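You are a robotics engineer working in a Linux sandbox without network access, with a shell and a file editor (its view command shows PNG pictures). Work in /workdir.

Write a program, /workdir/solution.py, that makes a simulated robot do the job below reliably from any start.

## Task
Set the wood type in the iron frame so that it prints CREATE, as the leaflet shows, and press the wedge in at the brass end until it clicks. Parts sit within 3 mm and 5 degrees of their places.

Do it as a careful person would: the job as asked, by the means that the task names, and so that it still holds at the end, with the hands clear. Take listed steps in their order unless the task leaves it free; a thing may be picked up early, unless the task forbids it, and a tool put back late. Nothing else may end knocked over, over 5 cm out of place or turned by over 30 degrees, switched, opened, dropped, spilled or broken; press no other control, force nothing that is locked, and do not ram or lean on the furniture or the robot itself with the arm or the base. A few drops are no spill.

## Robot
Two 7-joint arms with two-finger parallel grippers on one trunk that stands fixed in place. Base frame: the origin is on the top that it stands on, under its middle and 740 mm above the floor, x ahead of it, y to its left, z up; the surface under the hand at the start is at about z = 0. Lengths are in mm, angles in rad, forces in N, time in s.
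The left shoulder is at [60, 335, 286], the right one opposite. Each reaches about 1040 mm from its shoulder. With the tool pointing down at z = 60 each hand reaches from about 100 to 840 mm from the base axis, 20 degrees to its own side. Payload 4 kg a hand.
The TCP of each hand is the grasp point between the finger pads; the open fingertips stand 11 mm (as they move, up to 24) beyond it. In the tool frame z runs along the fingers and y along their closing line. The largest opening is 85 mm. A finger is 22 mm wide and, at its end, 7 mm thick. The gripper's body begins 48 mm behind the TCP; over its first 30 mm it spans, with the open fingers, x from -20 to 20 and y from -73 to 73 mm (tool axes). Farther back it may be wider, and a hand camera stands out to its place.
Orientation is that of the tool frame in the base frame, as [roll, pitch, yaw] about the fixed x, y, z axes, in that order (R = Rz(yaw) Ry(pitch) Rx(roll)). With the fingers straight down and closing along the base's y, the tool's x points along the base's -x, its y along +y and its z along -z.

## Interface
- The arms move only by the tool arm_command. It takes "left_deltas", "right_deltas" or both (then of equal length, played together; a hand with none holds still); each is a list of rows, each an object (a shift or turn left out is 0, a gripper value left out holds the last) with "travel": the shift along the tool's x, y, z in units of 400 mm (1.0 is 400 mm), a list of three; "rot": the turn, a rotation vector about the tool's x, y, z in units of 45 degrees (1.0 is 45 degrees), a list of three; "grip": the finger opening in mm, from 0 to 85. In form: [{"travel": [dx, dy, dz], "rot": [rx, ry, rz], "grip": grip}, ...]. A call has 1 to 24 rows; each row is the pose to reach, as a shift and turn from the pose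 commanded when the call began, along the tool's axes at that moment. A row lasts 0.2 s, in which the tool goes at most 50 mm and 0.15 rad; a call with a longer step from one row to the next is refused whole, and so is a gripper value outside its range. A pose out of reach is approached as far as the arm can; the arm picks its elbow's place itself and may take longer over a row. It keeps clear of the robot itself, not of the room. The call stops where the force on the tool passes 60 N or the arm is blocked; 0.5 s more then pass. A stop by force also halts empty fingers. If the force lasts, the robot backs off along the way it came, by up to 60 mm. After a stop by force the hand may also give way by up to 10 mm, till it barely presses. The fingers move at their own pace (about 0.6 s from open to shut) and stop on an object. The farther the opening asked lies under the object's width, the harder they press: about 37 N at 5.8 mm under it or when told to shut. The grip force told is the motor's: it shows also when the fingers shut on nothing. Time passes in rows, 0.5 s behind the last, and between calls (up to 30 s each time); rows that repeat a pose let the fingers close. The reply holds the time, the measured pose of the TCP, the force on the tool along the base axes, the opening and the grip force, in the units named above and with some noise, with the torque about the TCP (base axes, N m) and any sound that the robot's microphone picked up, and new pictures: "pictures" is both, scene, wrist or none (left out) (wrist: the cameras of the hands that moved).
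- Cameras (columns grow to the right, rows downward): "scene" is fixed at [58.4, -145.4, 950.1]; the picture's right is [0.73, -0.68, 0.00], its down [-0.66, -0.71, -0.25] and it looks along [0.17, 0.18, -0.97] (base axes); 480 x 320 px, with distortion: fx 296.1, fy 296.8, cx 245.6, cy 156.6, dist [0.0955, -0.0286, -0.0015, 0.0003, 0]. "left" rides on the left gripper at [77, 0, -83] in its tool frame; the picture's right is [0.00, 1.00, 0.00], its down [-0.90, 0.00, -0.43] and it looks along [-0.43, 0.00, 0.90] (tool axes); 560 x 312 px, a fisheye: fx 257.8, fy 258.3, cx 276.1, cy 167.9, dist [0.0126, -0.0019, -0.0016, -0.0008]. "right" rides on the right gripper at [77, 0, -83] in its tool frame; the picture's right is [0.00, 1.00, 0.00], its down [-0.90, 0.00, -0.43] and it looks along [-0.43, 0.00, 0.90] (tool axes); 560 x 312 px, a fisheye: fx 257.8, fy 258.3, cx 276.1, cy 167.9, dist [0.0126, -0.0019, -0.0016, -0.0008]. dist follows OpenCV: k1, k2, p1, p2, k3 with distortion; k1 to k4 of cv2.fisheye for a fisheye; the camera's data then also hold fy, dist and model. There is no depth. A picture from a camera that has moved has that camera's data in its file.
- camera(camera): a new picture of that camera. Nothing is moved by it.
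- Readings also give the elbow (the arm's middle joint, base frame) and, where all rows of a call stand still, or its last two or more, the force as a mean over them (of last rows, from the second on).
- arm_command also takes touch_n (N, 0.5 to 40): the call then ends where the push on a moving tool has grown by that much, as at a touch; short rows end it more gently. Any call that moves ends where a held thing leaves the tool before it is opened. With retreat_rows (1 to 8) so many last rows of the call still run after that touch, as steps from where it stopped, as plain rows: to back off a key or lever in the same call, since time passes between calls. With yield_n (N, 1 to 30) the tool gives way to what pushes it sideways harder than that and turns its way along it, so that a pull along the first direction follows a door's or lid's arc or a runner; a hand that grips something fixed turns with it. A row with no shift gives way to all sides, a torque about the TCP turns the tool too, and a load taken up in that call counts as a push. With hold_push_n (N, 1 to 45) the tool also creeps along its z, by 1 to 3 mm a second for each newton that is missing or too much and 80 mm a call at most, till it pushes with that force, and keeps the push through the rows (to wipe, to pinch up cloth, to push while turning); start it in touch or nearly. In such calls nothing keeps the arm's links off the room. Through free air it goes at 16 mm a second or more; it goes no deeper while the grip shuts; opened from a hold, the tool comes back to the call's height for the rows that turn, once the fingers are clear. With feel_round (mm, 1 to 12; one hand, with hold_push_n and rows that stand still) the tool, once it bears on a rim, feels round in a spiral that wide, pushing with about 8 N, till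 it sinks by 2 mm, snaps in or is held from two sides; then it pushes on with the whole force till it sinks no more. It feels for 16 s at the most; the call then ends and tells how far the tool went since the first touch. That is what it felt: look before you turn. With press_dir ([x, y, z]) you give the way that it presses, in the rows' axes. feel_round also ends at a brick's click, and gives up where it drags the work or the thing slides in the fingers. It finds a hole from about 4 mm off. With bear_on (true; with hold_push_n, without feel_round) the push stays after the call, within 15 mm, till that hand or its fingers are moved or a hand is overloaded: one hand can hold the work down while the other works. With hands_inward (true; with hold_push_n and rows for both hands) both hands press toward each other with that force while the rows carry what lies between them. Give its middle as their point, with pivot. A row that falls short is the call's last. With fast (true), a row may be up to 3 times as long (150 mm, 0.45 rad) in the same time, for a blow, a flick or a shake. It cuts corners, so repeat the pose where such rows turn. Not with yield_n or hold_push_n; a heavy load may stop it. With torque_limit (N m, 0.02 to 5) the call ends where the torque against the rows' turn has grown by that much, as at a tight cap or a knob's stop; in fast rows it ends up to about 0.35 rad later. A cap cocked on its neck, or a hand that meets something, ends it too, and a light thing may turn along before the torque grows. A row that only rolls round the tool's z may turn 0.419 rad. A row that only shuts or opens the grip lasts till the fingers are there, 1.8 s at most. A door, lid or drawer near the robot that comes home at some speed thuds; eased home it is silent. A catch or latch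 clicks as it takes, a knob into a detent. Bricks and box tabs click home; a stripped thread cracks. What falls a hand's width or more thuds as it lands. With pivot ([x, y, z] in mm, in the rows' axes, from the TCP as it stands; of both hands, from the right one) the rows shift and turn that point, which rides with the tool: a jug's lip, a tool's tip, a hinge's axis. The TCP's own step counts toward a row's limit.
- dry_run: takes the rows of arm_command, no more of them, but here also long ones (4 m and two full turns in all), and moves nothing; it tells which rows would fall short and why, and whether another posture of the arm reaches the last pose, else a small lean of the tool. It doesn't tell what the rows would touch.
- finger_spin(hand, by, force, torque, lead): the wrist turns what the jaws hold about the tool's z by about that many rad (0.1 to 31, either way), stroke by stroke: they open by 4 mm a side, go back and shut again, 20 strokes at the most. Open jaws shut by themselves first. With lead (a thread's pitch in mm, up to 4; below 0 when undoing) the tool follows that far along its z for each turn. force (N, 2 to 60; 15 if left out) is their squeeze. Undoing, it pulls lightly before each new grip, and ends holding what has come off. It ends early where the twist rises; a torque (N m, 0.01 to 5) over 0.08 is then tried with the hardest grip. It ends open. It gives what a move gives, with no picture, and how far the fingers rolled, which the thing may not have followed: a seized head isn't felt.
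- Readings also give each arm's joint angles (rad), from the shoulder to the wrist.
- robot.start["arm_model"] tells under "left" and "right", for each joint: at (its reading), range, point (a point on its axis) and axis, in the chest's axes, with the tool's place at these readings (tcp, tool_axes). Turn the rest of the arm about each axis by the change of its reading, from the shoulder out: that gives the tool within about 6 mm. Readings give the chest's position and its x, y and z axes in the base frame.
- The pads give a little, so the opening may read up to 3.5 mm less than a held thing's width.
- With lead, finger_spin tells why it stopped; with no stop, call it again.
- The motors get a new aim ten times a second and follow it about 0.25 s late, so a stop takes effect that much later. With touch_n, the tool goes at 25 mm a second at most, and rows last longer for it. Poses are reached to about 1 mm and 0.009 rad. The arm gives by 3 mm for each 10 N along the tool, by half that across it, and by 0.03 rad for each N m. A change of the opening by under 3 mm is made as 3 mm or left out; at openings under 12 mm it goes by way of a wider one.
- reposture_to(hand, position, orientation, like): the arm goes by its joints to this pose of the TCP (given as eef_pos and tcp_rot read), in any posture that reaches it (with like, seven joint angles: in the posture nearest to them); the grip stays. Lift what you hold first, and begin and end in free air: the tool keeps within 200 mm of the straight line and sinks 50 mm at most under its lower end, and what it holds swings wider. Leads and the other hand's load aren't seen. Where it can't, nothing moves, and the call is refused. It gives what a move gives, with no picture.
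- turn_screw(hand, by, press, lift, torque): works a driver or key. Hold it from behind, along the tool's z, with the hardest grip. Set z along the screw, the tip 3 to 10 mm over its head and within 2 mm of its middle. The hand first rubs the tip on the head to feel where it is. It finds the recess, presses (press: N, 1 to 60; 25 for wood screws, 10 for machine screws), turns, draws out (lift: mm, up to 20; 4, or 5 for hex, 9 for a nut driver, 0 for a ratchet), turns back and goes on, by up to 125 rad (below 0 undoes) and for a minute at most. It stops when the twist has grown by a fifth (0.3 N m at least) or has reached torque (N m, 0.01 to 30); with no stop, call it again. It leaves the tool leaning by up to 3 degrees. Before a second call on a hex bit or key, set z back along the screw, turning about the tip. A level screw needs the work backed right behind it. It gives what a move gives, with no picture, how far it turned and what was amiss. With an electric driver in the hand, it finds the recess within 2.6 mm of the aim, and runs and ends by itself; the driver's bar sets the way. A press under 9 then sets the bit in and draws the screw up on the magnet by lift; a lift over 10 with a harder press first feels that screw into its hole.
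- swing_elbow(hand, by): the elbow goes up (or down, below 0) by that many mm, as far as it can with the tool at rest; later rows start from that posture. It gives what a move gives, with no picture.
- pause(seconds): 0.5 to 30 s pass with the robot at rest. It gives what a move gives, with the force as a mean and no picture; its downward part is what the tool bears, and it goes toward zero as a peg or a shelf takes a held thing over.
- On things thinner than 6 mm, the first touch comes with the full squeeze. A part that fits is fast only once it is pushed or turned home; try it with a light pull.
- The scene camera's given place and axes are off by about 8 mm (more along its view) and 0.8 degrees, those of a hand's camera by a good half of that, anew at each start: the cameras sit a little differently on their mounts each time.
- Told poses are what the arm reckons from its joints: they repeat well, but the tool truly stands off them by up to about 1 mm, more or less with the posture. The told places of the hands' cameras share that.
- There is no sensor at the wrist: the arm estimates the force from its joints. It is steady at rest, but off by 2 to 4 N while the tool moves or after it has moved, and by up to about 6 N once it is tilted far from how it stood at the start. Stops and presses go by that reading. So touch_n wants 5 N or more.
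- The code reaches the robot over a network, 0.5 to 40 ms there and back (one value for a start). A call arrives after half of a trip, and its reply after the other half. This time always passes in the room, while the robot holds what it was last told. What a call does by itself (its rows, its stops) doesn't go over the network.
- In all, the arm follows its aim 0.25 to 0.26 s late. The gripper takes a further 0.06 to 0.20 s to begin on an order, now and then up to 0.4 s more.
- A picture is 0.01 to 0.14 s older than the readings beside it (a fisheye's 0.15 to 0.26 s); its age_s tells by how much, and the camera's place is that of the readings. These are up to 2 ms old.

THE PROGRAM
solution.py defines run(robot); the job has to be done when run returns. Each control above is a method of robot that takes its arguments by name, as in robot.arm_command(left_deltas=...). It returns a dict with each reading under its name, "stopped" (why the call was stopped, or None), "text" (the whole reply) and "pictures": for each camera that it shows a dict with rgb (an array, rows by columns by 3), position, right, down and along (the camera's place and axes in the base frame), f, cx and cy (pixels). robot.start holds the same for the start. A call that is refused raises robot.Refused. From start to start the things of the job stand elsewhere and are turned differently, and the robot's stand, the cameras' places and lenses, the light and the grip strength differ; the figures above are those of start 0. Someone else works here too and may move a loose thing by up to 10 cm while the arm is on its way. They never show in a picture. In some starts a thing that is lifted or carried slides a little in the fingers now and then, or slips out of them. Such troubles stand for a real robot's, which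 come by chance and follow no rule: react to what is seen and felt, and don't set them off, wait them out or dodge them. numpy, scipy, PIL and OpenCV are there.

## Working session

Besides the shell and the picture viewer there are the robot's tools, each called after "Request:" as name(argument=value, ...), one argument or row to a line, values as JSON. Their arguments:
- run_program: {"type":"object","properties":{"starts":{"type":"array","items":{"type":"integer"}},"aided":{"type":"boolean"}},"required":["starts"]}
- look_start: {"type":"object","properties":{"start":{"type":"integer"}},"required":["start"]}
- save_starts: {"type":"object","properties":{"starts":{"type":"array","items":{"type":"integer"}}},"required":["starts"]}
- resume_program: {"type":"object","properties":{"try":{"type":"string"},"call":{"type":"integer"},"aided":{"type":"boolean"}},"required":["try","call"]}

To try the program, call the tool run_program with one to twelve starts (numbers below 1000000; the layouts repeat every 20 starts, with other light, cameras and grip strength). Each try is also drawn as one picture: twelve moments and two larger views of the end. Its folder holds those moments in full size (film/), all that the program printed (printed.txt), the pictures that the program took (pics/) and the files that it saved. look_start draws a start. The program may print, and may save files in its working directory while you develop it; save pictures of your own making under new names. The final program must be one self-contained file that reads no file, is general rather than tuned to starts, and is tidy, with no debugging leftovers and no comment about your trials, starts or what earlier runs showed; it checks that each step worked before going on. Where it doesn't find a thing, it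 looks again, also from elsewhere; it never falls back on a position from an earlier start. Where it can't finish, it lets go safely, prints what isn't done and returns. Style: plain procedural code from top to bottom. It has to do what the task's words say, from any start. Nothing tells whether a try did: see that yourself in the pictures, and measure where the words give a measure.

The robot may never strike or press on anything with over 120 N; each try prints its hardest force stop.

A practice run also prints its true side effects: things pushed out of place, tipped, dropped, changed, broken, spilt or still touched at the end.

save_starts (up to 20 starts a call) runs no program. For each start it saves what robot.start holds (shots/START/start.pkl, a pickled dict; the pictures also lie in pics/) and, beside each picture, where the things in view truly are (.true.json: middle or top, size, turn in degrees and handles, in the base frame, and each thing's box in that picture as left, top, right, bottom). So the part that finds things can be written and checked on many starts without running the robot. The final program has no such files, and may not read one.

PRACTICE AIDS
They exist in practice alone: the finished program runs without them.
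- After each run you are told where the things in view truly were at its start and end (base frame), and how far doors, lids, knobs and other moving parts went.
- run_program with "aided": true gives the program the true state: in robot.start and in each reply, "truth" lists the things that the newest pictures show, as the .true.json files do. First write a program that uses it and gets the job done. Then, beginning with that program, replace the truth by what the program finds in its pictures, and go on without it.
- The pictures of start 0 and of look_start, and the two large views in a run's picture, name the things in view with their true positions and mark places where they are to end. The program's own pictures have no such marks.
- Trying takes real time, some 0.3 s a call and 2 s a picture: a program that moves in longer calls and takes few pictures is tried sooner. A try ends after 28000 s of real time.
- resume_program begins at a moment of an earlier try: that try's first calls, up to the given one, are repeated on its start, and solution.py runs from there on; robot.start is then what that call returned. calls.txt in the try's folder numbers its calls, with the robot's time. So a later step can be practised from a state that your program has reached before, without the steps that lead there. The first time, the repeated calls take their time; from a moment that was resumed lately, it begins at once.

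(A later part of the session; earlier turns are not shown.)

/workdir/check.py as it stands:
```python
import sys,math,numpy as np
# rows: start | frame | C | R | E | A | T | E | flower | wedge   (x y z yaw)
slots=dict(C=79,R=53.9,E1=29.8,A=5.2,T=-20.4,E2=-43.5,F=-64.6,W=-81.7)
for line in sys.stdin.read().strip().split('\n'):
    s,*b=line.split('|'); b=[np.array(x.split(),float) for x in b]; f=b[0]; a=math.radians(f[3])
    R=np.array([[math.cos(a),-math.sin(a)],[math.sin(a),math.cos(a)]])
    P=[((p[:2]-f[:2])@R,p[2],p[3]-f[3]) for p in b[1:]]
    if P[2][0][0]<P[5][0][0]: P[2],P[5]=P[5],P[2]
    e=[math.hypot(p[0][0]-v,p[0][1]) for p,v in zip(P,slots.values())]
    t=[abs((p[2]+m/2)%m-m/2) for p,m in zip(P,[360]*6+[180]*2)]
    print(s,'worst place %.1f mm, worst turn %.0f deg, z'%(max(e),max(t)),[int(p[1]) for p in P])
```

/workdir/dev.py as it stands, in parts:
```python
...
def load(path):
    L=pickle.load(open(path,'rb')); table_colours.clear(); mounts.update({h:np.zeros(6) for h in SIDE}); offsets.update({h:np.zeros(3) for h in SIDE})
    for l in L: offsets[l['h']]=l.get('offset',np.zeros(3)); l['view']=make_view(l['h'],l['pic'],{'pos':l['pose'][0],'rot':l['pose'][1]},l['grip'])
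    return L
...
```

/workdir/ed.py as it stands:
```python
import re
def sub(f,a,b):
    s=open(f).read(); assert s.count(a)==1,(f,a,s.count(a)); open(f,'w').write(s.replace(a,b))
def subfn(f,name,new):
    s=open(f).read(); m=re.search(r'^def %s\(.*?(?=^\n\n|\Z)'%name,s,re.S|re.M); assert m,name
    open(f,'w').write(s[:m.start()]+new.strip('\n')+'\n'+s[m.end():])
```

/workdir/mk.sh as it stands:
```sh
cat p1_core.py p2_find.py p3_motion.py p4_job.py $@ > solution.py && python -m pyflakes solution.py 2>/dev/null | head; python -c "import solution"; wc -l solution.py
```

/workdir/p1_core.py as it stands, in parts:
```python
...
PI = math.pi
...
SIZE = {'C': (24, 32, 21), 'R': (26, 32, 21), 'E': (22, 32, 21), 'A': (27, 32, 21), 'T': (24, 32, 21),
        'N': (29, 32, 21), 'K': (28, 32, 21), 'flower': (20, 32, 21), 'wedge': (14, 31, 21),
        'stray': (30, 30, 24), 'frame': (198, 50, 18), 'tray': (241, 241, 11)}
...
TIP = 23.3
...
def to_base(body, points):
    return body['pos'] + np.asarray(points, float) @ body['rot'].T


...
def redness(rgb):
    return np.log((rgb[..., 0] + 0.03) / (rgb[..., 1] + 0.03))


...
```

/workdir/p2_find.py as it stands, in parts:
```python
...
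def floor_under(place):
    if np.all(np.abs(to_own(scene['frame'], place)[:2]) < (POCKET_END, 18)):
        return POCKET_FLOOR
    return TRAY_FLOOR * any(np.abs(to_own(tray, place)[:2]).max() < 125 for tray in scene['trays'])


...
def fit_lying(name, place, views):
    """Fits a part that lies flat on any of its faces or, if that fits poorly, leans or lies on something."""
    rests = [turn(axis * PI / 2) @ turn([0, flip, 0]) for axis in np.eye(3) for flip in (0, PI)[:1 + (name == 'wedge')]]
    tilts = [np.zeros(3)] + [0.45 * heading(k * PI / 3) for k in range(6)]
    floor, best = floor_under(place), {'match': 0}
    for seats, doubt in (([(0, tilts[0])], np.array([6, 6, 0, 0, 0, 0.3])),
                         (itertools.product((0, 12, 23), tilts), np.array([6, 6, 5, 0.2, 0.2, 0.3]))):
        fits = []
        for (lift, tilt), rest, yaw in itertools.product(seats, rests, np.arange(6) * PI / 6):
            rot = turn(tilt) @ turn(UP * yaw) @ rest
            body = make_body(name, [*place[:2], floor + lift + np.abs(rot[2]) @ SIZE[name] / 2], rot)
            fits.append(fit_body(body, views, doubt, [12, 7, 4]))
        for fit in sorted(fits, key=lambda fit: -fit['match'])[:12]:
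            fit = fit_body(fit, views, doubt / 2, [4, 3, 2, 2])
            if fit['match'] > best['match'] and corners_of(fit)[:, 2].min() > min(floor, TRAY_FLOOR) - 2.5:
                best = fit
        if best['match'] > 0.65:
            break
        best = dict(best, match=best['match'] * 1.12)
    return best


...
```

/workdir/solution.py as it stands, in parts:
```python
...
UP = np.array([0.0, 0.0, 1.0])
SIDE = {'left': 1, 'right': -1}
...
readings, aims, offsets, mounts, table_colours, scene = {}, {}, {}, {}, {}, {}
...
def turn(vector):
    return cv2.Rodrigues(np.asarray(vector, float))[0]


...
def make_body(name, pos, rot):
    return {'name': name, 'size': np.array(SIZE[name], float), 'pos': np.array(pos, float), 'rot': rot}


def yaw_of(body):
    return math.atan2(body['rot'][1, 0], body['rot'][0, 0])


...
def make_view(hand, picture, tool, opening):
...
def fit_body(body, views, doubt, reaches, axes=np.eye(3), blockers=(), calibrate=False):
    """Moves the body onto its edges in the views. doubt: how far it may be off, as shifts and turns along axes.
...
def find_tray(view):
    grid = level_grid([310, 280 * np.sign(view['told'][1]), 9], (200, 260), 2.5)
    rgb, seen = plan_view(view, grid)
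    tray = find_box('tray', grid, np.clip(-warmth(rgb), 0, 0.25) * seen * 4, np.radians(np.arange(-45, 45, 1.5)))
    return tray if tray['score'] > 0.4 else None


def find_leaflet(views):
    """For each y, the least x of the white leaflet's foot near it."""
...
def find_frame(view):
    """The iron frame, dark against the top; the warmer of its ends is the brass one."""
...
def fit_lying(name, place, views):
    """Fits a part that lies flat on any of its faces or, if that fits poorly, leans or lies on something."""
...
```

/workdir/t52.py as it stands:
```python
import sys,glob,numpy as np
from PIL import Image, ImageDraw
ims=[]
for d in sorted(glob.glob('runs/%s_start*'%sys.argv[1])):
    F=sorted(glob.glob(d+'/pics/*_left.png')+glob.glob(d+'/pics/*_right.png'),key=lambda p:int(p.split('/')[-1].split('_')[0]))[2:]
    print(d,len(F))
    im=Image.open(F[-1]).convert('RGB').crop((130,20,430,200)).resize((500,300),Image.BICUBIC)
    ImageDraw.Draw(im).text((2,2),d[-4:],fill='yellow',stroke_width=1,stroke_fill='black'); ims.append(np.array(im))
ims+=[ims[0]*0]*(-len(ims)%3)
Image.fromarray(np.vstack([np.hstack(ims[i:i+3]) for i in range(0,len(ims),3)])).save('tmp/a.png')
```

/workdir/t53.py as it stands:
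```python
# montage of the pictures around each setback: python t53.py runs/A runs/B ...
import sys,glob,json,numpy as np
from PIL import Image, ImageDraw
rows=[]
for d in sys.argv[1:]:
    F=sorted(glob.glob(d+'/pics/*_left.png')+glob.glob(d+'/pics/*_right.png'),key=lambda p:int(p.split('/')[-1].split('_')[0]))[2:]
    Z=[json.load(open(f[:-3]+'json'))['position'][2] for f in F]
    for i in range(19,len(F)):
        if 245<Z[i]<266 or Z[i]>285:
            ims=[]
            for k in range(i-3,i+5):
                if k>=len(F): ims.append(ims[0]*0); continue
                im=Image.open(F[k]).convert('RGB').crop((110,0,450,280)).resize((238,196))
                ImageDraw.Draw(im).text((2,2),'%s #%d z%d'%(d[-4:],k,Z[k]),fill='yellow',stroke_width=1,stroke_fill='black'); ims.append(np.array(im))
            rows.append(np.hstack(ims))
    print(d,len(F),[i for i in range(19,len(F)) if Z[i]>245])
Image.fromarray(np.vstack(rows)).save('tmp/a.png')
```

```bash
cd /workdir && python check.py <<'E'
9150|321 20 9 -166|245 0 20 -166|269 7 20 -166|364 31 20 -166|316 19 20 -166|341 25 20 -166|293 12 20 -166|384 36 20 -166|402 40 19 15
9151|237 19 9 130|187 79 20 130|203 60 20 130|266 -15 20 130|234 22 20 130|251 3 20 130|218 41 20 130|279 -31 20 -50|291 -45 19 -49
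9152|205 -29 9 16|280 -9 20 16|256 -15 20 16|162 -42 20 15|210 -28 20 16|185 -35 20 16|233 -22 20 16|142 -47 20 15|125 -52 19 -164
9153|265 5 9 -137|208 -48 20 -137|226 -32 20 -137|297 35 20 -137|262 1 20 -137|280 19 20 -137|244 -15 20 -137|313 50 20 43|326 62 19 -137
9154|279 19 9 -49|331 -40 20 -49|314 -21 20 -49|250 52 20 -49|283 16 20 -49|266 35 20 -49|299 -3 20 -49|237 68 20 131|225 82 19 -49
9155|285 29 9 -22|358 0 20 -22|335 9 20 -22|244 46 20 -22|290 27 20 -22|266 37 20 -22|312 18 20 -22|225 54 20 158|208 61 19 -22
9156|287 76 9 138|229 129 20 138|248 112 20 138|266 96 20 138|284 80 20 138|303 62 20 138|320 47 20 138|336 33 20 -42|349 21 19 -42
9157|270 -3 9 28|339 34 20 28|317 22 20 28|231 -23 20 28|274 0 20 28|252 -12 20 28|296 11 20 28|212 -33 20 -152|197 -41 19 -153
9158|323 91 9 11|399 106 20 11|375 101 20 11|279 83 20 11|327 92 20 11|302 87 20 11|351 97 20 11|258 79 20 11|241 76 19 -169
9159|216 15 9 69|245 88 20 69|236 65 20 69|200 -26 20 69|218 20 20 69|208 -4 20 69|227 42 20 69|193 -46 20 -111|186 -62 19 -111
E
python t52.py 036; cp tmp/a.png tmp/b.png; python t53.py runs/036_start91*
```

```text
9150 worst place 1.7 mm, worst turn 1 deg, z [20, 20, 20, 20, 20, 20, 20, 19]
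9151 worst place 2.1 mm, worst turn 1 deg, z [20, 20, 20, 20, 20, 20, 20, 19]
9152 worst place 2.0 mm, worst turn 1 deg, z [20, 20, 20, 20, 20, 20, 20, 19]
9153 worst place 1.8 mm, worst turn 0 deg, z [20, 20, 20, 20, 20, 20, 20, 19]
9154 worst place 1.4 mm, worst turn 0 deg, z [20, 20, 20, 20, 20, 20, 20, 19]
9155 worst place 1.9 mm, worst turn 0 deg, z [20, 20, 20, 20, 20, 20, 20, 19]
9156 worst place 1.3 mm, worst turn 0 deg, z [20, 20, 20, 20, 20, 20, 20, 19]
9157 worst place 1.0 mm, worst turn 1 deg, z [20, 20, 20, 20, 20, 20, 20, 19]
9158 worst place 1.9 mm, worst turn 0 deg, z [20, 20, 20, 20, 20, 20, 20, 19]
9159 worst place 1.0 mm, worst turn 0 deg, z [20, 20, 20, 20, 20, 20, 20, 19]
runs/036_start9150 68
runs/036_start9151 47
runs/036_start9152 68
runs/036_start9153 54
runs/036_start9154 47
runs/036_start9155 71
runs/036_start9156 64
runs/036_start9157 47
runs/036_start9158 47
runs/036_start9159 54
runs/036_start9150 68 [19, 51, 58]
runs/036_start9151 47 []
runs/036_start9152 68 [23, 24, 29, 51]
runs/036_start9153 54 [19]
runs/036_start9154 47 []
runs/036_start9155 71 [28, 35, 38, 61]
runs/036_start9156 64 [22, 41, 48]
runs/036_start9157 47 []
runs/036_start9158 47 []
runs/036_start9159 54 [28]
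```

View /workdir/tmp/b.png

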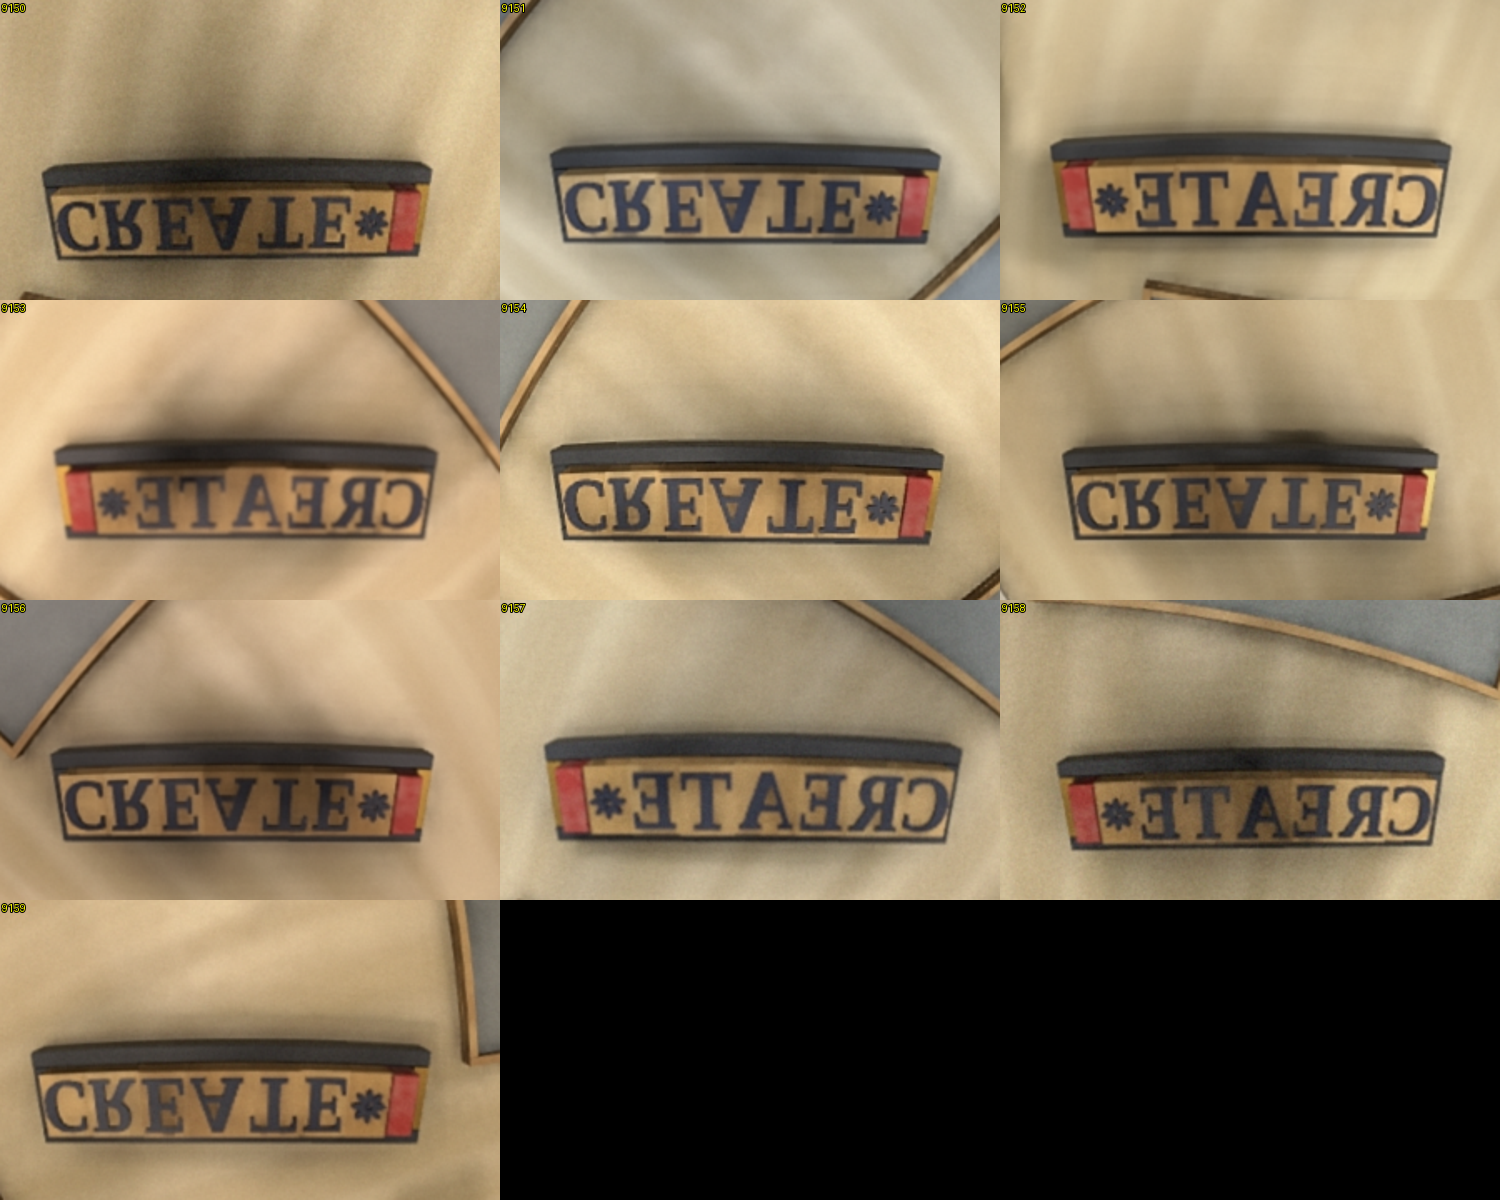

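View /workdir/tmp/a.png

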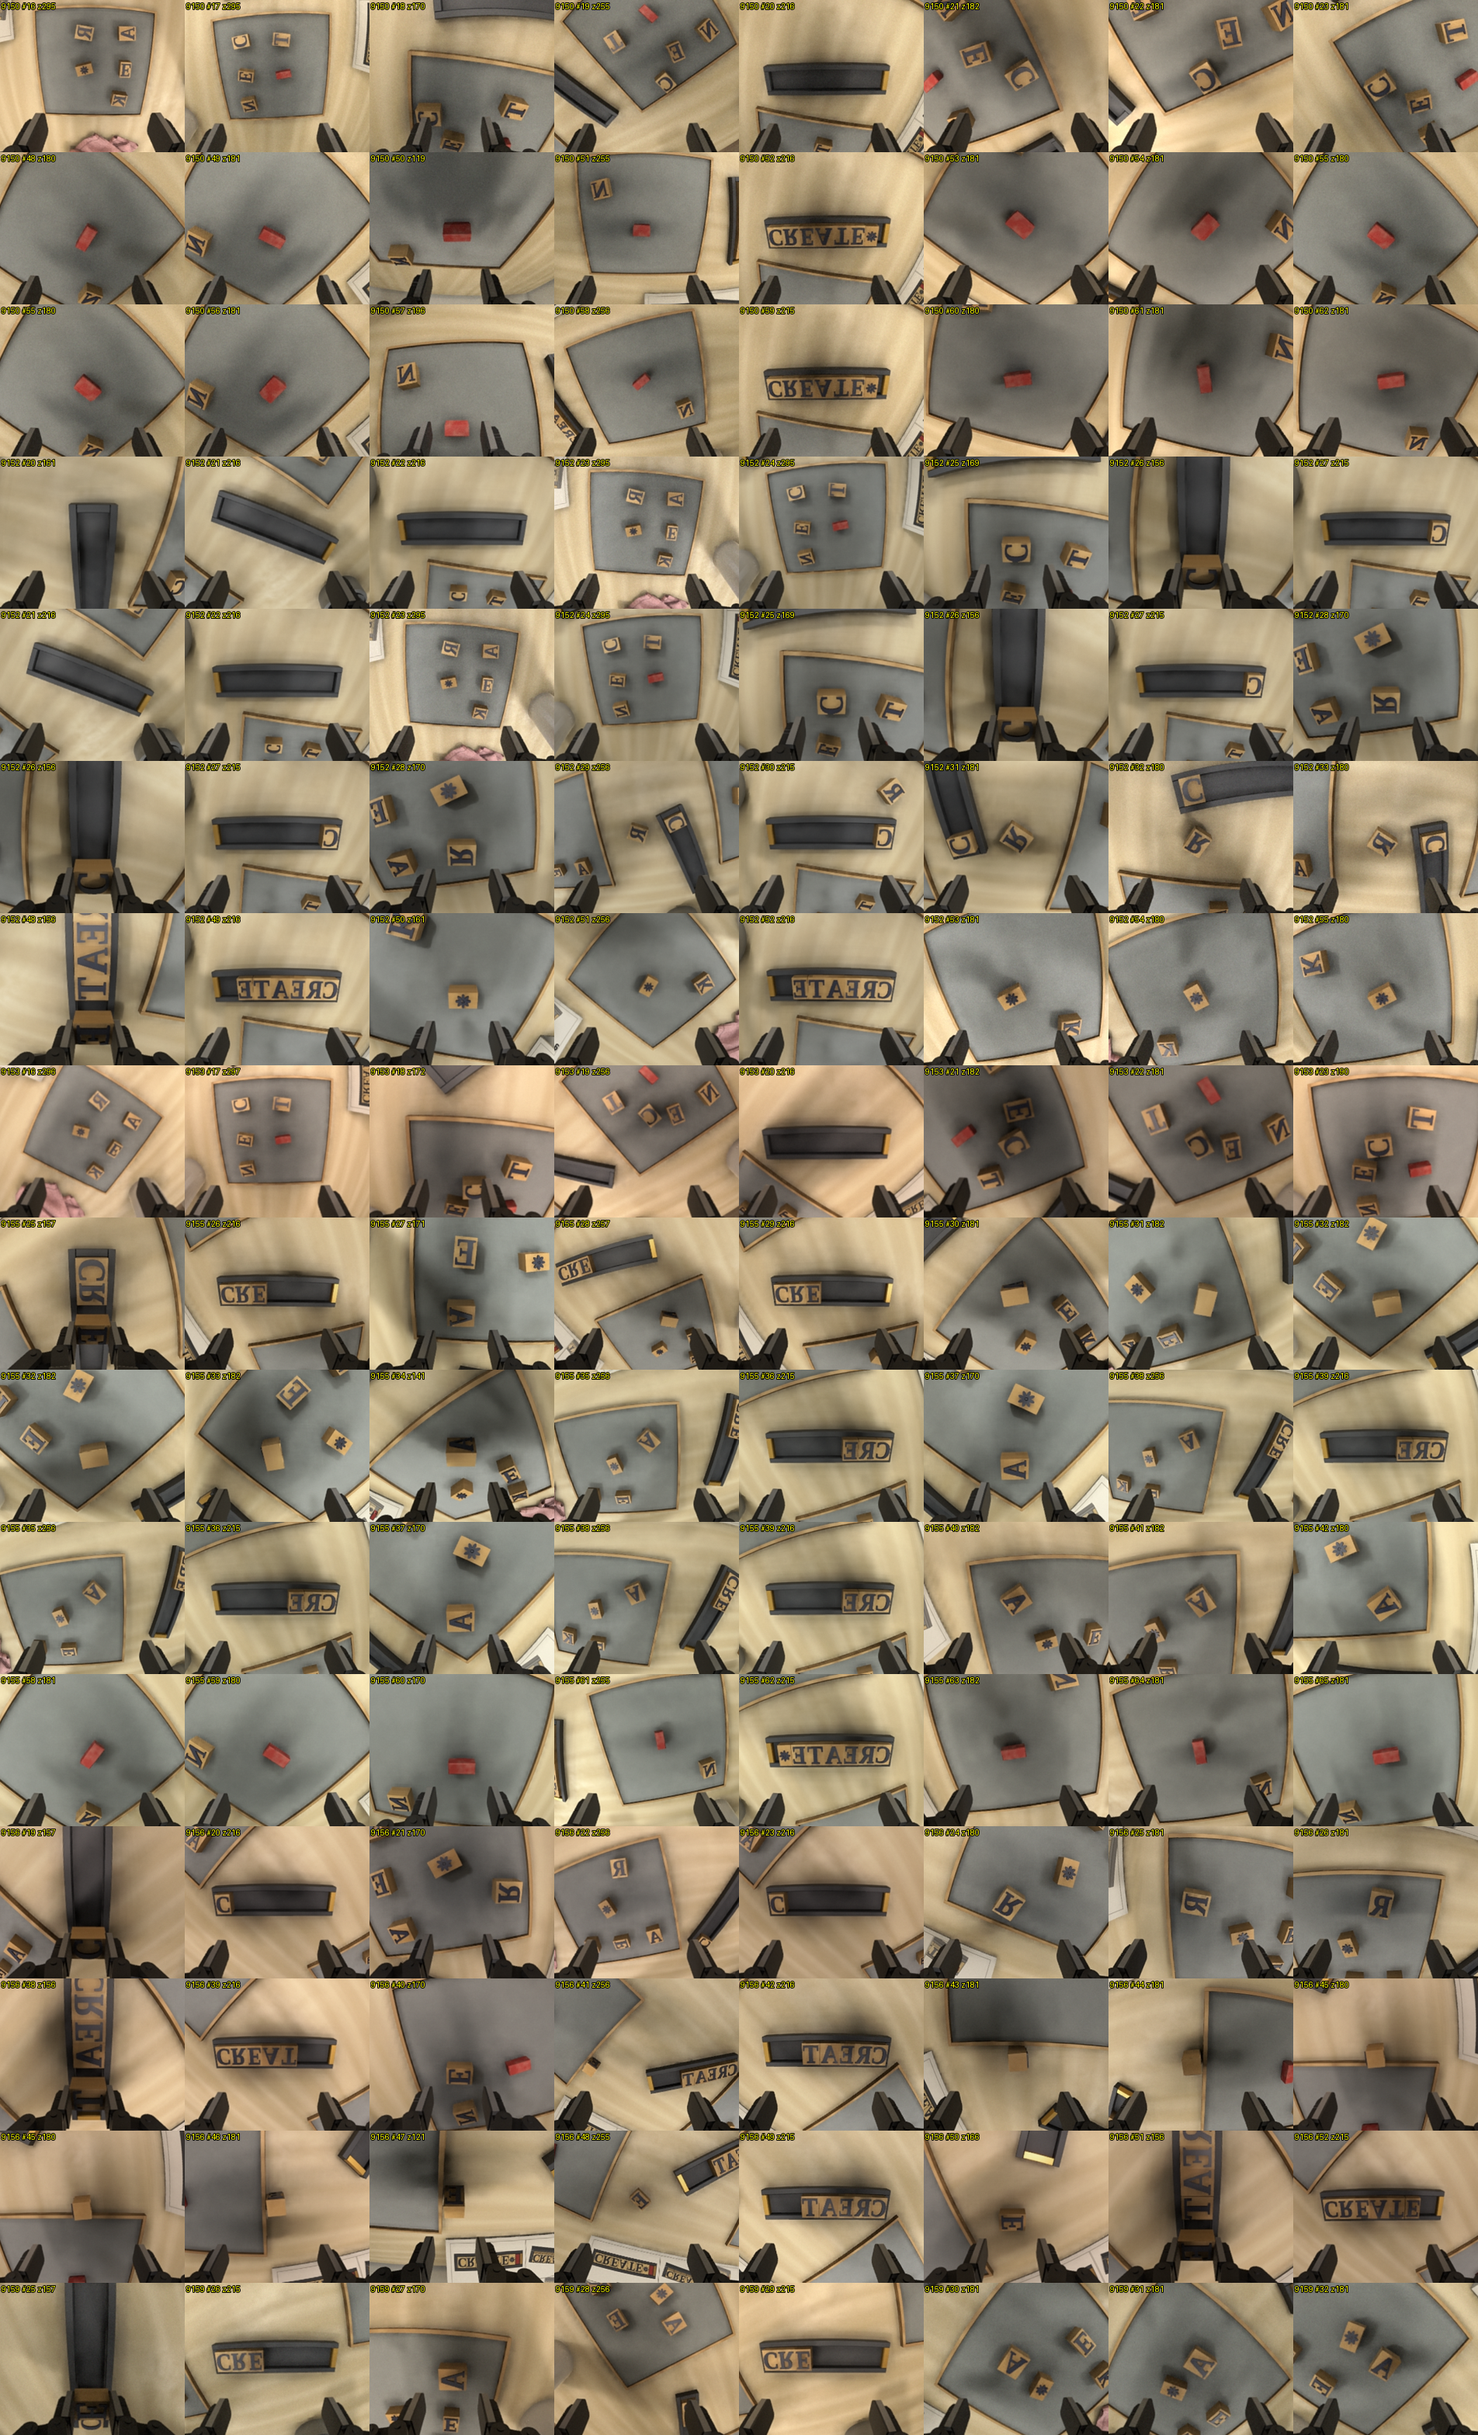

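```bash
cd /workdir && python - <<'E'
import glob,json,numpy as np
from PIL import Image, ImageDraw
def pics(d): return sorted(glob.glob(d+'/pics/*_left.png')+glob.glob(d+'/pics/*_right.png'),key=lambda p:int(p.split('/')[-1].split('_')[0]))[2:]
F=pics('runs/036_start9150'); ims=[]
for k in (46,47,48,49,50,53,60,61,62,63):
    im=Image.open(F[k]).convert('RGB').crop((236,105,316,185)).resize((320,320),Image.BICUBIC); ImageDraw.Draw(im).text((2,2),'9150 #%d'%k,fill='yellow'); ims.append(np.array(im))
G=pics('runs/036_start9159')
for k in (16,21,27,28,30):
    im=Image.open(G[k]).convert('RGB').crop((120,0,432,312)).resize((320,320),Image.BICUBIC); ImageDraw.Draw(im).text((2,2),'9159 #%d %s'%(k,G[k][-13:]),fill='yellow'); ims.append(np.array(im))
Image.fromarray(np.vstack([np.hstack(ims[i:i+5]) for i in range(0,15,5)])).save('tmp/a.png')
E
grep -n camera runs/036_start9150/calls.txt | sed -n '45,52p'; grep -n camera runs/036_start9159/calls.txt | sed -n '27,30p'
```

```text
325:325 411.5 s camera
339:339 428.4 s camera
343:343 432.2 s camera
348:348 437.0 s camera
357:357 450.8 s camera
363:363 456.7 s camera
367:367 490.3 s camera
385:385 516.6 s camera
199:199 241.2 s camera
210:210 261.0 s camera
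222:222 275.0 s camera
226:226 280.4 s camera
```

View /workdir/tmp/a.png

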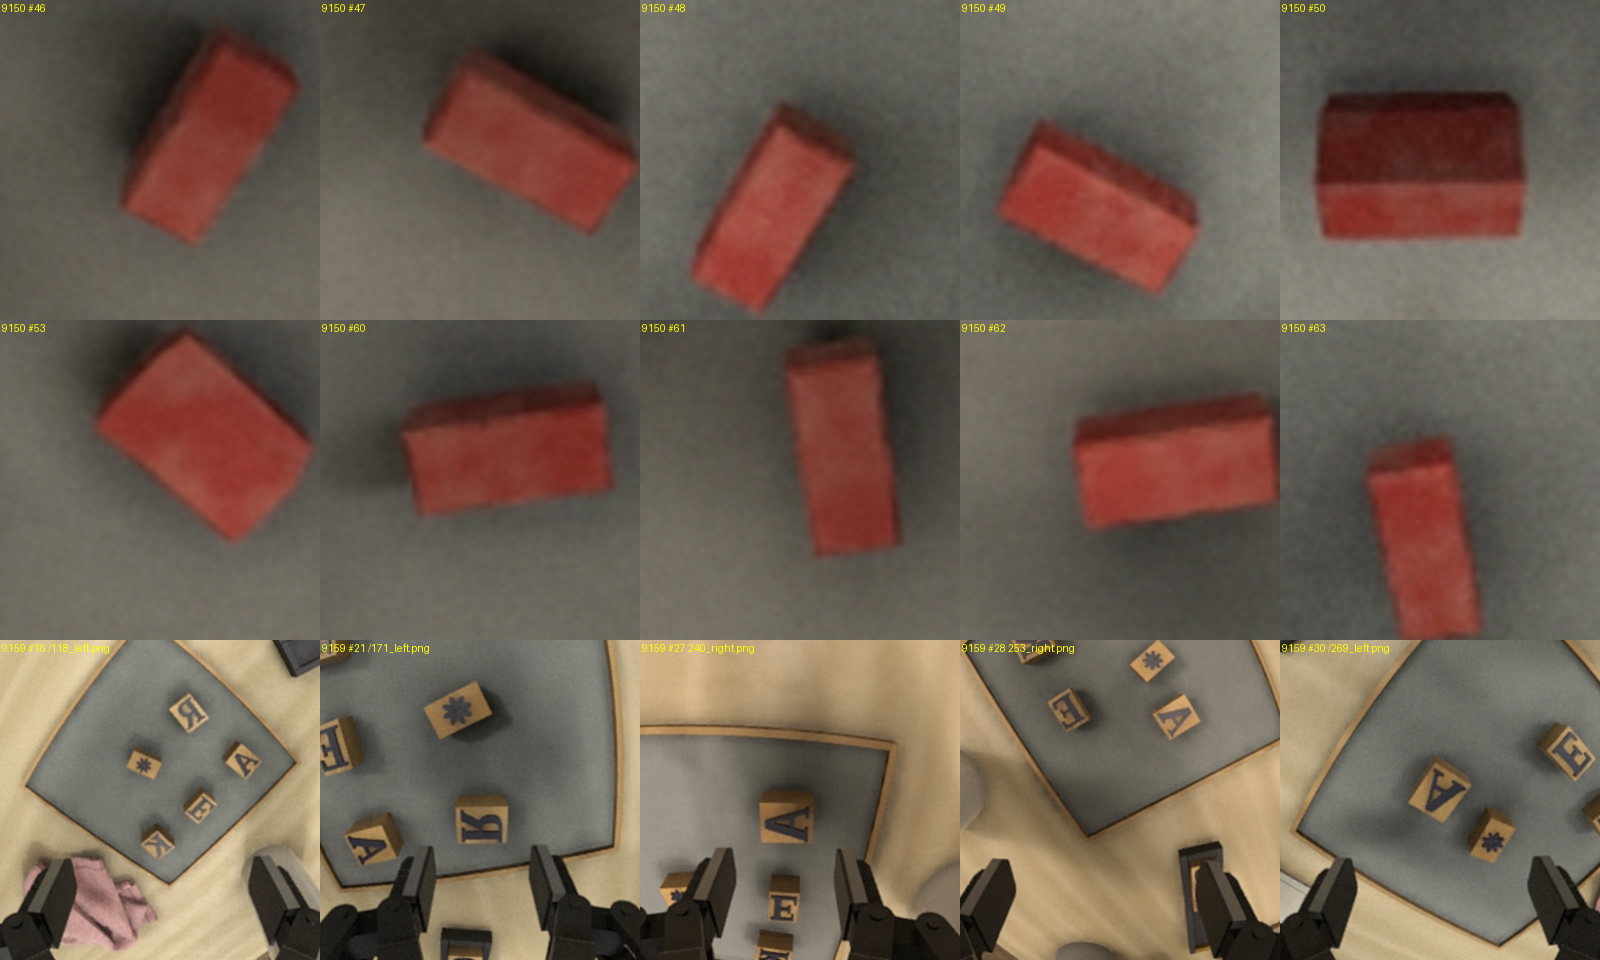

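```bash
cd /workdir && cat > off.py <<'E'
import glob,json,time,sys,numpy as np
from PIL import Image
import solution as S
from solution import *
np.set_printoptions(precision=2,suppress=True,linewidth=170)
def pics(d): return sorted(glob.glob(d+'/pics/*_left.png')+glob.glob(d+'/pics/*_right.png'),key=lambda p:int(p.split('/')[-1].split('_')[0]))[2:]
def view(f,op=85):
    j=json.load(open(f[:-3]+'json')); hand=f.split('_')[-1][:-4]
    pic=dict(j,rgb=np.array(Image.open(f).convert('RGB')),position=np.array(j['position']))
    A=np.array([j['right'],j['down'],j['along']]).T
    a=math.atan2(.43,.90); B=np.array([[0,1,0],[-math.cos(a),0,-math.sin(a)],[-math.sin(a),0,math.cos(a)]]).T
    R=A@B.T
    return make_view(hand,pic,{'pos':pic['position']+offsets[hand]-R@[77,0,-83],'rot':R},op)
def setup(d):
    F=pics(d); table_colours.clear(); scene.update(line=[],parts=[],trays=[])
    for h in SIDE: offsets[h]=np.zeros(3); mounts[h]=np.zeros(6)
    V=[view(f) for f in F[:3]]
    scene['trays']=[find_tray(v) for v in V[:2]]; scene['leaflet']=find_leaflet(V[:2])
    fr=find_frame(V[2]); first=None
    for h,idx in (('left',range(3,9)),('right',range(9,15))):
        vs=[view(F[i]) for i in idx]; assert all(v['hand']==h for v in vs)
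        fits=[]
        for shift in itertools.product((0,-6,6),(0,-6,6),(0,)):
            mounts[h]=np.zeros(6)
            fit=fit_body(dict(fr,pos=fr['pos']+shift),vs,[10,10,0,0,0,.1],[24,16,10,6,4,3,3],calibrate=True); fits.append(dict(fit,mount=mounts[h]))
            if fit['match']>.9: break
        b=max(fits,key=lambda f:f['match']); mounts[h]=b['mount']
        if first: offsets[h]=first['pos']-b['pos']
        else: first=fr=scene['frame']=b
    return F
def br(b): return '%s pos%s yaw%.0f up%s m%.2f'%(b['name'],b['pos'].round(1),math.degrees(yaw_of(b)),b['rot'][2].round(2),b['match'])
if __name__=='__main__':
    F=setup('runs/036_start9150'); print(mounts,offsets,br(scene['frame']))
    vs=[view(F[i]) for i in range(46,50)]
    place=np.array([353,-191,16.5])
    up=make_body('wedge',place,turn(UP*math.radians(-80)))
    print('upright',br(fit_body(up,vs,[6,6,0,0,0,.3],[12,7,4,3,2,2])))
    print('upright free',br(fit_body(up,vs,[3,3,3,.1,.1,.3],[12,7,4,3,2,2])))
    for v in vs: print('  one',v['hand'],br(fit_body(up,[v],[6,6,0,0,0,.3],[12,7,4,3,2,2])))
    t=time.time(); print(br(fit_lying('wedge',place,vs)),time.time()-t)
E
python off.py
```

```text
{'left': array([-6.07,  3.87,  7.51, -0.  , -0.  , -0.  ]), 'right': array([ 3.1 , -7.4 , -4.39, -0.  ,  0.01,  0.01])} {'left': array([0., 0., 0.]), 'right': array([2.79, 0.79, 0.  ])} frame pos[322.1  20.6   9. ] yaw-166 up[0. 0. 1.] m0.92
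upright wedge pos[ 353.1 -190.1   16.5] yaw-80 up[0. 0. 1.] m0.58
upright free wedge pos[ 353.4 -190.    14.3] yaw-79 up[0.02 0.02 1.  ] m0.78
  one left wedge pos[ 352.9 -190.4   16.5] yaw-79 up[0. 0. 1.] m0.74
  one left wedge pos[ 353.3 -190.8   16.5] yaw-79 up[0. 0. 1.] m0.85
  one right wedge pos[ 353.7 -189.2   16.5] yaw-79 up[0. 0. 1.] m0.78
  one right wedge pos[ 352.9 -189.1   16.5] yaw-79 up[0. 0. 1.] m0.89
wedge pos[ 353.  -189.8   20.5] yaw-79 up[ 0.03 -0.02 -1.  ] m0.70 27.386630535125732
```

```bash
cd /workdir && nproc && cat > t54.py <<'E'
import os; os.environ['OMP_NUM_THREADS']='1'; os.environ['OPENBLAS_NUM_THREADS']='1'
from off import *
from multiprocessing import Pool
cv2.setNumThreads(1)
def groups(F):
    Z=[json.load(open(f[:-3]+'json'))['position'][2] for f in F]; i=18
    while i<len(F)-3:
        if all(177<z<186 for z in Z[i:i+4]): yield i; i+=4
        else: i+=1
def job(d):
    try: F=setup(d)
    except Exception as e: return d+' skip'
    out=[]
    for i in groups(F):
        vs=[view(F[k]) for k in range(i,i+4)]
        if not all((redness(v['rgb'][115:175,250:305])>.4).mean()>.1 for v in vs): continue
        aim=np.mean([to_base(v['tool'],[0,0,TIP]) for v in vs],axis=0); aim[2]=floor_under(aim)+10.5
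        place=aim; floor=floor_under(place)
        s='%s #%d'%(d[-9:],i)
        for dz in (0,.3,2):
            res=[]
            for nm,rest in (('up',np.eye(3)),('dn',turn([0,PI,0])),('side',turn([0,PI/2,0])),('end',turn([PI/2,0,0]))):
                fits=[]
                for yaw in np.arange(12 if nm=='side' else 6)*PI/6:
                    rot=turn(UP*yaw)@rest
                    b=make_body('wedge',[*place[:2],floor+np.abs(rot[2])@SIZE['wedge']/2],rot)
                    fits.append((fit_body(b,vs,[6,6,0,0,0,.3],[12,7,4]),b['pos'][2]))
                f,z=max(fits,key=lambda f:f[0]['match']); f=fit_body(f,vs,[3,3,dz,0,0,.15],[4,3,2,2])
                res.append((f['match'],nm,f['pos'][2]-z))
            res.sort(reverse=True)
            s+=' | %-4s %.2f %+.1f  %-4s %.2f %+.1f'%(res[0][1],res[0][0],res[0][2],res[1][1],res[1][0],res[1][2])
        out.append(s)
    return '\n'.join(out)
if __name__=='__main__':
    D=sorted(sum([glob.glob('runs/%s_start*'%n) for n in ('024','025','031','036')],[]))
    with Pool(os.cpu_count()) as p:
        for r in p.imap(job,D): print(r,flush=True)
E
timeout 570 python t54.py
```

```text
2
_start120 #47 | up   0.66 +0.0  dn   0.48 +0.0 | up   0.72 -0.6  dn   0.48 +0.0 | up   0.77 -2.0  dn   0.63 +4.5
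_start121 #63 | up   0.76 +0.0  dn   0.44 +0.0 | up   0.81 -0.6  dn   0.44 +0.1 | up   0.82 -1.2  dn   0.58 +4.3
runs/024_start122 skip
_start123 #53 | up   0.72 +0.0  dn   0.50 +0.0 | up   0.81 -0.8  dn   0.51 +0.1 | up   0.84 -1.6  dn   0.67 +4.6
_start124 #46 | up   0.75 +0.0  dn   0.46 +0.0 | up   0.80 -0.7  dn   0.45 -0.1 | up   0.81 -1.2  dn   0.46 +0.6
_start125 #39 | up   0.77 +0.0  dn   0.49 +0.0 | up   0.85 -0.9  dn   0.50 -0.2 | up   0.88 -1.5  dn   0.61 +4.4
_start126 #39 | up   0.74 +0.0  dn   0.49 +0.0 | up   0.81 -0.7  dn   0.49 +0.1 | up   0.85 -1.8  dn   0.60 +3.8
runs/024_start127 skip
_start128 #46 | up   0.82 +0.0  dn   0.46 +0.0 | up   0.85 -0.5  dn   0.46 -0.1 | up   0.85 -0.9  dn   0.47 +2.4
_start129 #51 | up   0.68 +0.0  dn   0.51 +0.0 | up   0.76 -0.7  dn   0.51 -0.1 | up   0.77 -1.4  dn   0.52 -0.6
runs/025_start4310 skip
start4311 #39 | up   0.76 +0.0  dn   0.47 +0.0 | up   0.80 -0.6  dn   0.47 -0.2 | up   0.81 -1.0  side 0.56 +5.8
start4312 #39 | up   0.72 +0.0  dn   0.55 +0.0 | up   0.81 -0.8  dn   0.54 -0.0 | up   0.84 -1.6  dn   0.61 +4.2
start4313 #39 | up   0.79 +0.0  dn   0.52 +0.0 | up   0.84 -0.6  dn   0.51 -0.1 | up   0.86 -1.2  dn   0.52 -0.6
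start4314 #46 | up   0.77 +0.0  dn   0.49 +0.0 | up   0.80 -0.5  dn   0.48 -0.2 | up   0.81 -1.1  dn   0.44 +0.6
start4315 #39 | up   0.81 +0.0  dn   0.50 +0.0 | up   0.84 -0.5  dn   0.50 +0.0 | up   0.84 -0.8  dn   0.60 +4.2
start4316 #46 | up   0.78 +0.0  dn   0.48 +0.0 | up   0.80 -0.5  dn   0.50 -0.5 | up   0.80 -0.9  dn   0.51 -1.2
runs/025_start4317 skip
start4318 #39 | up   0.77 +0.0  dn   0.53 +0.0 | up   0.86 -0.8  dn   0.53 -0.0 | up   0.88 -1.3  dn   0.64 +4.3
start4319 #39 | up   0.68 +0.0  dn   0.49 +0.0 | up   0.75 -0.8  dn   0.50 +0.2 | up   0.80 -2.0  dn   0.64 +4.0
start7700 #39 | up   0.76 +0.0  dn   0.49 +0.0 | up   0.82 -0.8  dn   0.49 -0.0 | up   0.85 -1.6  dn   0.62 +4.4
start7701 #46 | up   0.73 +0.0  dn   0.53 +0.0 | up   0.81 -0.9  dn   0.53 -0.1 | up   0.84 -1.6  dn   0.52 +1.2
start7702 #39 | up   0.66 +0.0  dn   0.49 +0.0 | up   0.76 -0.9  dn   0.50 +0.1 | up   0.84 -2.2  dn   0.63 +3.7
start7703 #39 | up   0.72 +0.0  dn   0.52 +0.0 | up   0.80 -0.8  dn   0.52 +0.1 | up   0.85 -2.0  dn   0.64 +3.8
start7704 #46 | up   0.74 +0.0  dn   0.45 +0.0 | up   0.83 -0.8  dn   0.45 -0.0 | up   0.83 -1.3  dn   0.45 +0.1
start7705 #39 | up   0.81 +0.0  dn   0.53 +0.0 | up   0.87 -0.7  dn   0.53 +0.0 | up   0.88 -1.2  dn   0.65 +4.2
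start7705 #46 | side 0.80 +0.0  up   0.46 +0.0 | side 0.80 -0.0  up   0.46 +0.2 | side 0.80 -0.1  up   0.45 +0.5
start7705 #53 | side 0.76 +0.0  end  0.44 +0.0 | side 0.76 -0.1  end  0.44 -0.0 | side 0.76 -0.2  end  0.44 -0.1
start7705 #60 | up   0.74 +0.0  dn   0.48 +0.0 | up   0.79 -0.7  dn   0.48 +0.1 | up   0.81 -1.3  dn   0.66 +5.1
start7706 #39 | up   0.70 +0.0  dn   0.54 +0.0 | up   0.74 -0.6  dn   0.54 +0.1 | up   0.81 -2.0  dn   0.64 +3.6
start7706 #51 | side 0.80 +0.0  up   0.38 +0.0 | side 0.81 -0.2  up   0.39 -0.0 | side 0.81 -0.5  up   0.39 -1.1
start7706 #58 | up   0.72 +0.0  dn   0.50 +0.0 | up   0.78 -0.8  dn   0.49 -0.0 | up   0.79 -1.4  dn   0.61 +4.1
start7707 #39 | up   0.78 +0.0  dn   0.45 +0.0 | up   0.84 -0.7  dn   0.45 -0.0 | up   0.86 -1.2  dn   0.49 +1.7
start7708 #53 | up   0.79 +0.0  dn   0.49 +0.0 | up   0.85 -0.7  dn   0.49 +0.0 | up   0.86 -1.2  dn   0.62 +4.7
start7709 #39 | up   0.71 +0.0  dn   0.50 +0.0 | up   0.79 -0.8  dn   0.50 -0.1 | up   0.83 -1.7  dn   0.61 +4.3
start9150 #46 | up   0.58 +0.0  dn   0.50 +0.0 | up   0.71 -1.0  dn   0.50 +0.3 | up   0.78 -2.2  dn   0.66 +3.8
start9150 #53 | side 0.69 +0.0  up   0.38 +0.0 | side 0.74 -0.7  up   0.38 +0.1 | side 0.76 -1.1  up   0.38 +0.3
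start9150 #60 | up   0.71 +0.0  dn   0.48 +0.0 | up   0.78 -0.7  dn   0.49 +0.1 | up   0.82 -1.6  dn   0.60 +3.9
start9151 #39 | up   0.68 +0.0  dn   0.48 +0.0 | up   0.80 -1.0  dn   0.49 -0.0 | up   0.86 -2.0  dn   0.60 +3.8
runs/036_start9152 skip
start9153 #46 | up   0.80 +0.0  dn   0.50 +0.0 | up   0.82 -0.3  dn   0.50 -0.1 | up   0.82 -0.6  dn   0.51 -0.7
start9154 #39 | up   0.74 +0.0  dn   0.51 +0.0 | up   0.81 -0.8  dn   0.51 +0.2 | up   0.83 -1.5  dn   0.63 +4.3
start9155 #56 | up   0.75 +0.0  dn   0.46 +0.0 | up   0.80 -0.7  dn   0.46 -0.1 | up   0.80 -1.3  dn   0.45 -0.7
start9155 #63 | up   0.79 +0.0  dn   0.46 +0.0 | up   0.84 -0.6  dn   0.46 -0.0 | up   0.85 -1.1  dn   0.60 +4.6
start9156 #56 | up   0.77 +0.0  dn   0.50 +0.0 | up   0.82 -0.6  dn   0.50 -0.1 | up   0.84 -1.3  dn   0.67 +4.8
start9157 #39 | up   0.80 +0.0  dn   0.45 +0.0 | up   0.85 -0.6  dn   0.46 -0.1 | up   0.86 -1.3  dn   0.59 +4.7
start9158 #39 | up   0.77 +0.0  dn   0.49 +0.0 | up   0.84 -0.7  dn   0.48 -0.1 | up   0.85 -1.3  dn   0.59 +4.4
start9159 #46 | up   0.79 +0.0  dn   0.51 +0.0 | up   0.79 -0.3  dn   0.51 -0.0 | up   0.79 -0.5  dn   0.51 -0.2
```

```bash
cd /workdir && python - <<'E'
from ed import *
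sub('p2_find.py',"fit = fit_body(fit, views, doubt / 2, [4, 3, 2, 2])","fit = fit_body(fit, views, doubt / 2 + [0, 0, 0.3, 0, 0, 0], [4, 3, 2, 2])")
E
sh mk.sh && cp solution.py bak/final_v4.py && awk 'length>120' solution.py | wc -l && cat > t55.py <<'E'
from off import *
for d,i,name in (('036_start9150',46,'wedge'),('036_start9150',53,'wedge'),('031_start7705',46,'wedge'),('031_start7706',51,'wedge'),('036_start9155',30,'A'),('036_start9156',43,'E')):
    F=setup('runs/'+d); vs=[view(F[k]) for k in range(i,i+4)]
    aim=np.mean([to_base(v['tool'],[0,0,TIP]) for v in vs],axis=0); aim[2]=floor_under(aim)+10.5
    t=time.time(); print(d,br(fit_lying(name,aim,vs)),round(time.time()-t,1))
E
python t55.py
```

```text
1329 solution.py
0
036_start9150 wedge pos[ 353.1 -189.9   15.5] yaw100 up[0. 0. 1.] m0.71 1.6
036_start9150 wedge pos[ 349.8 -189.5   12.3] yaw-0 up[-1.  0.  0.] m0.74 1.4
031_start7705 wedge pos[ 366.1 -186.9   13. ] yaw114 up[-1.  0.  0.] m0.80 1.7
031_start7706 wedge pos[372.6  -0.5   6.8] yaw61 up[-1.  0.  0.] m0.81 1.5
036_start9155 A pos[247.  198.1  19.3] yaw45 up[-1.  0.  0.] m0.81 0.6
036_start9156 E pos[ 395.3 -102.    16.4] yaw86 up[0. 1. 0.] m0.66 1.1
```

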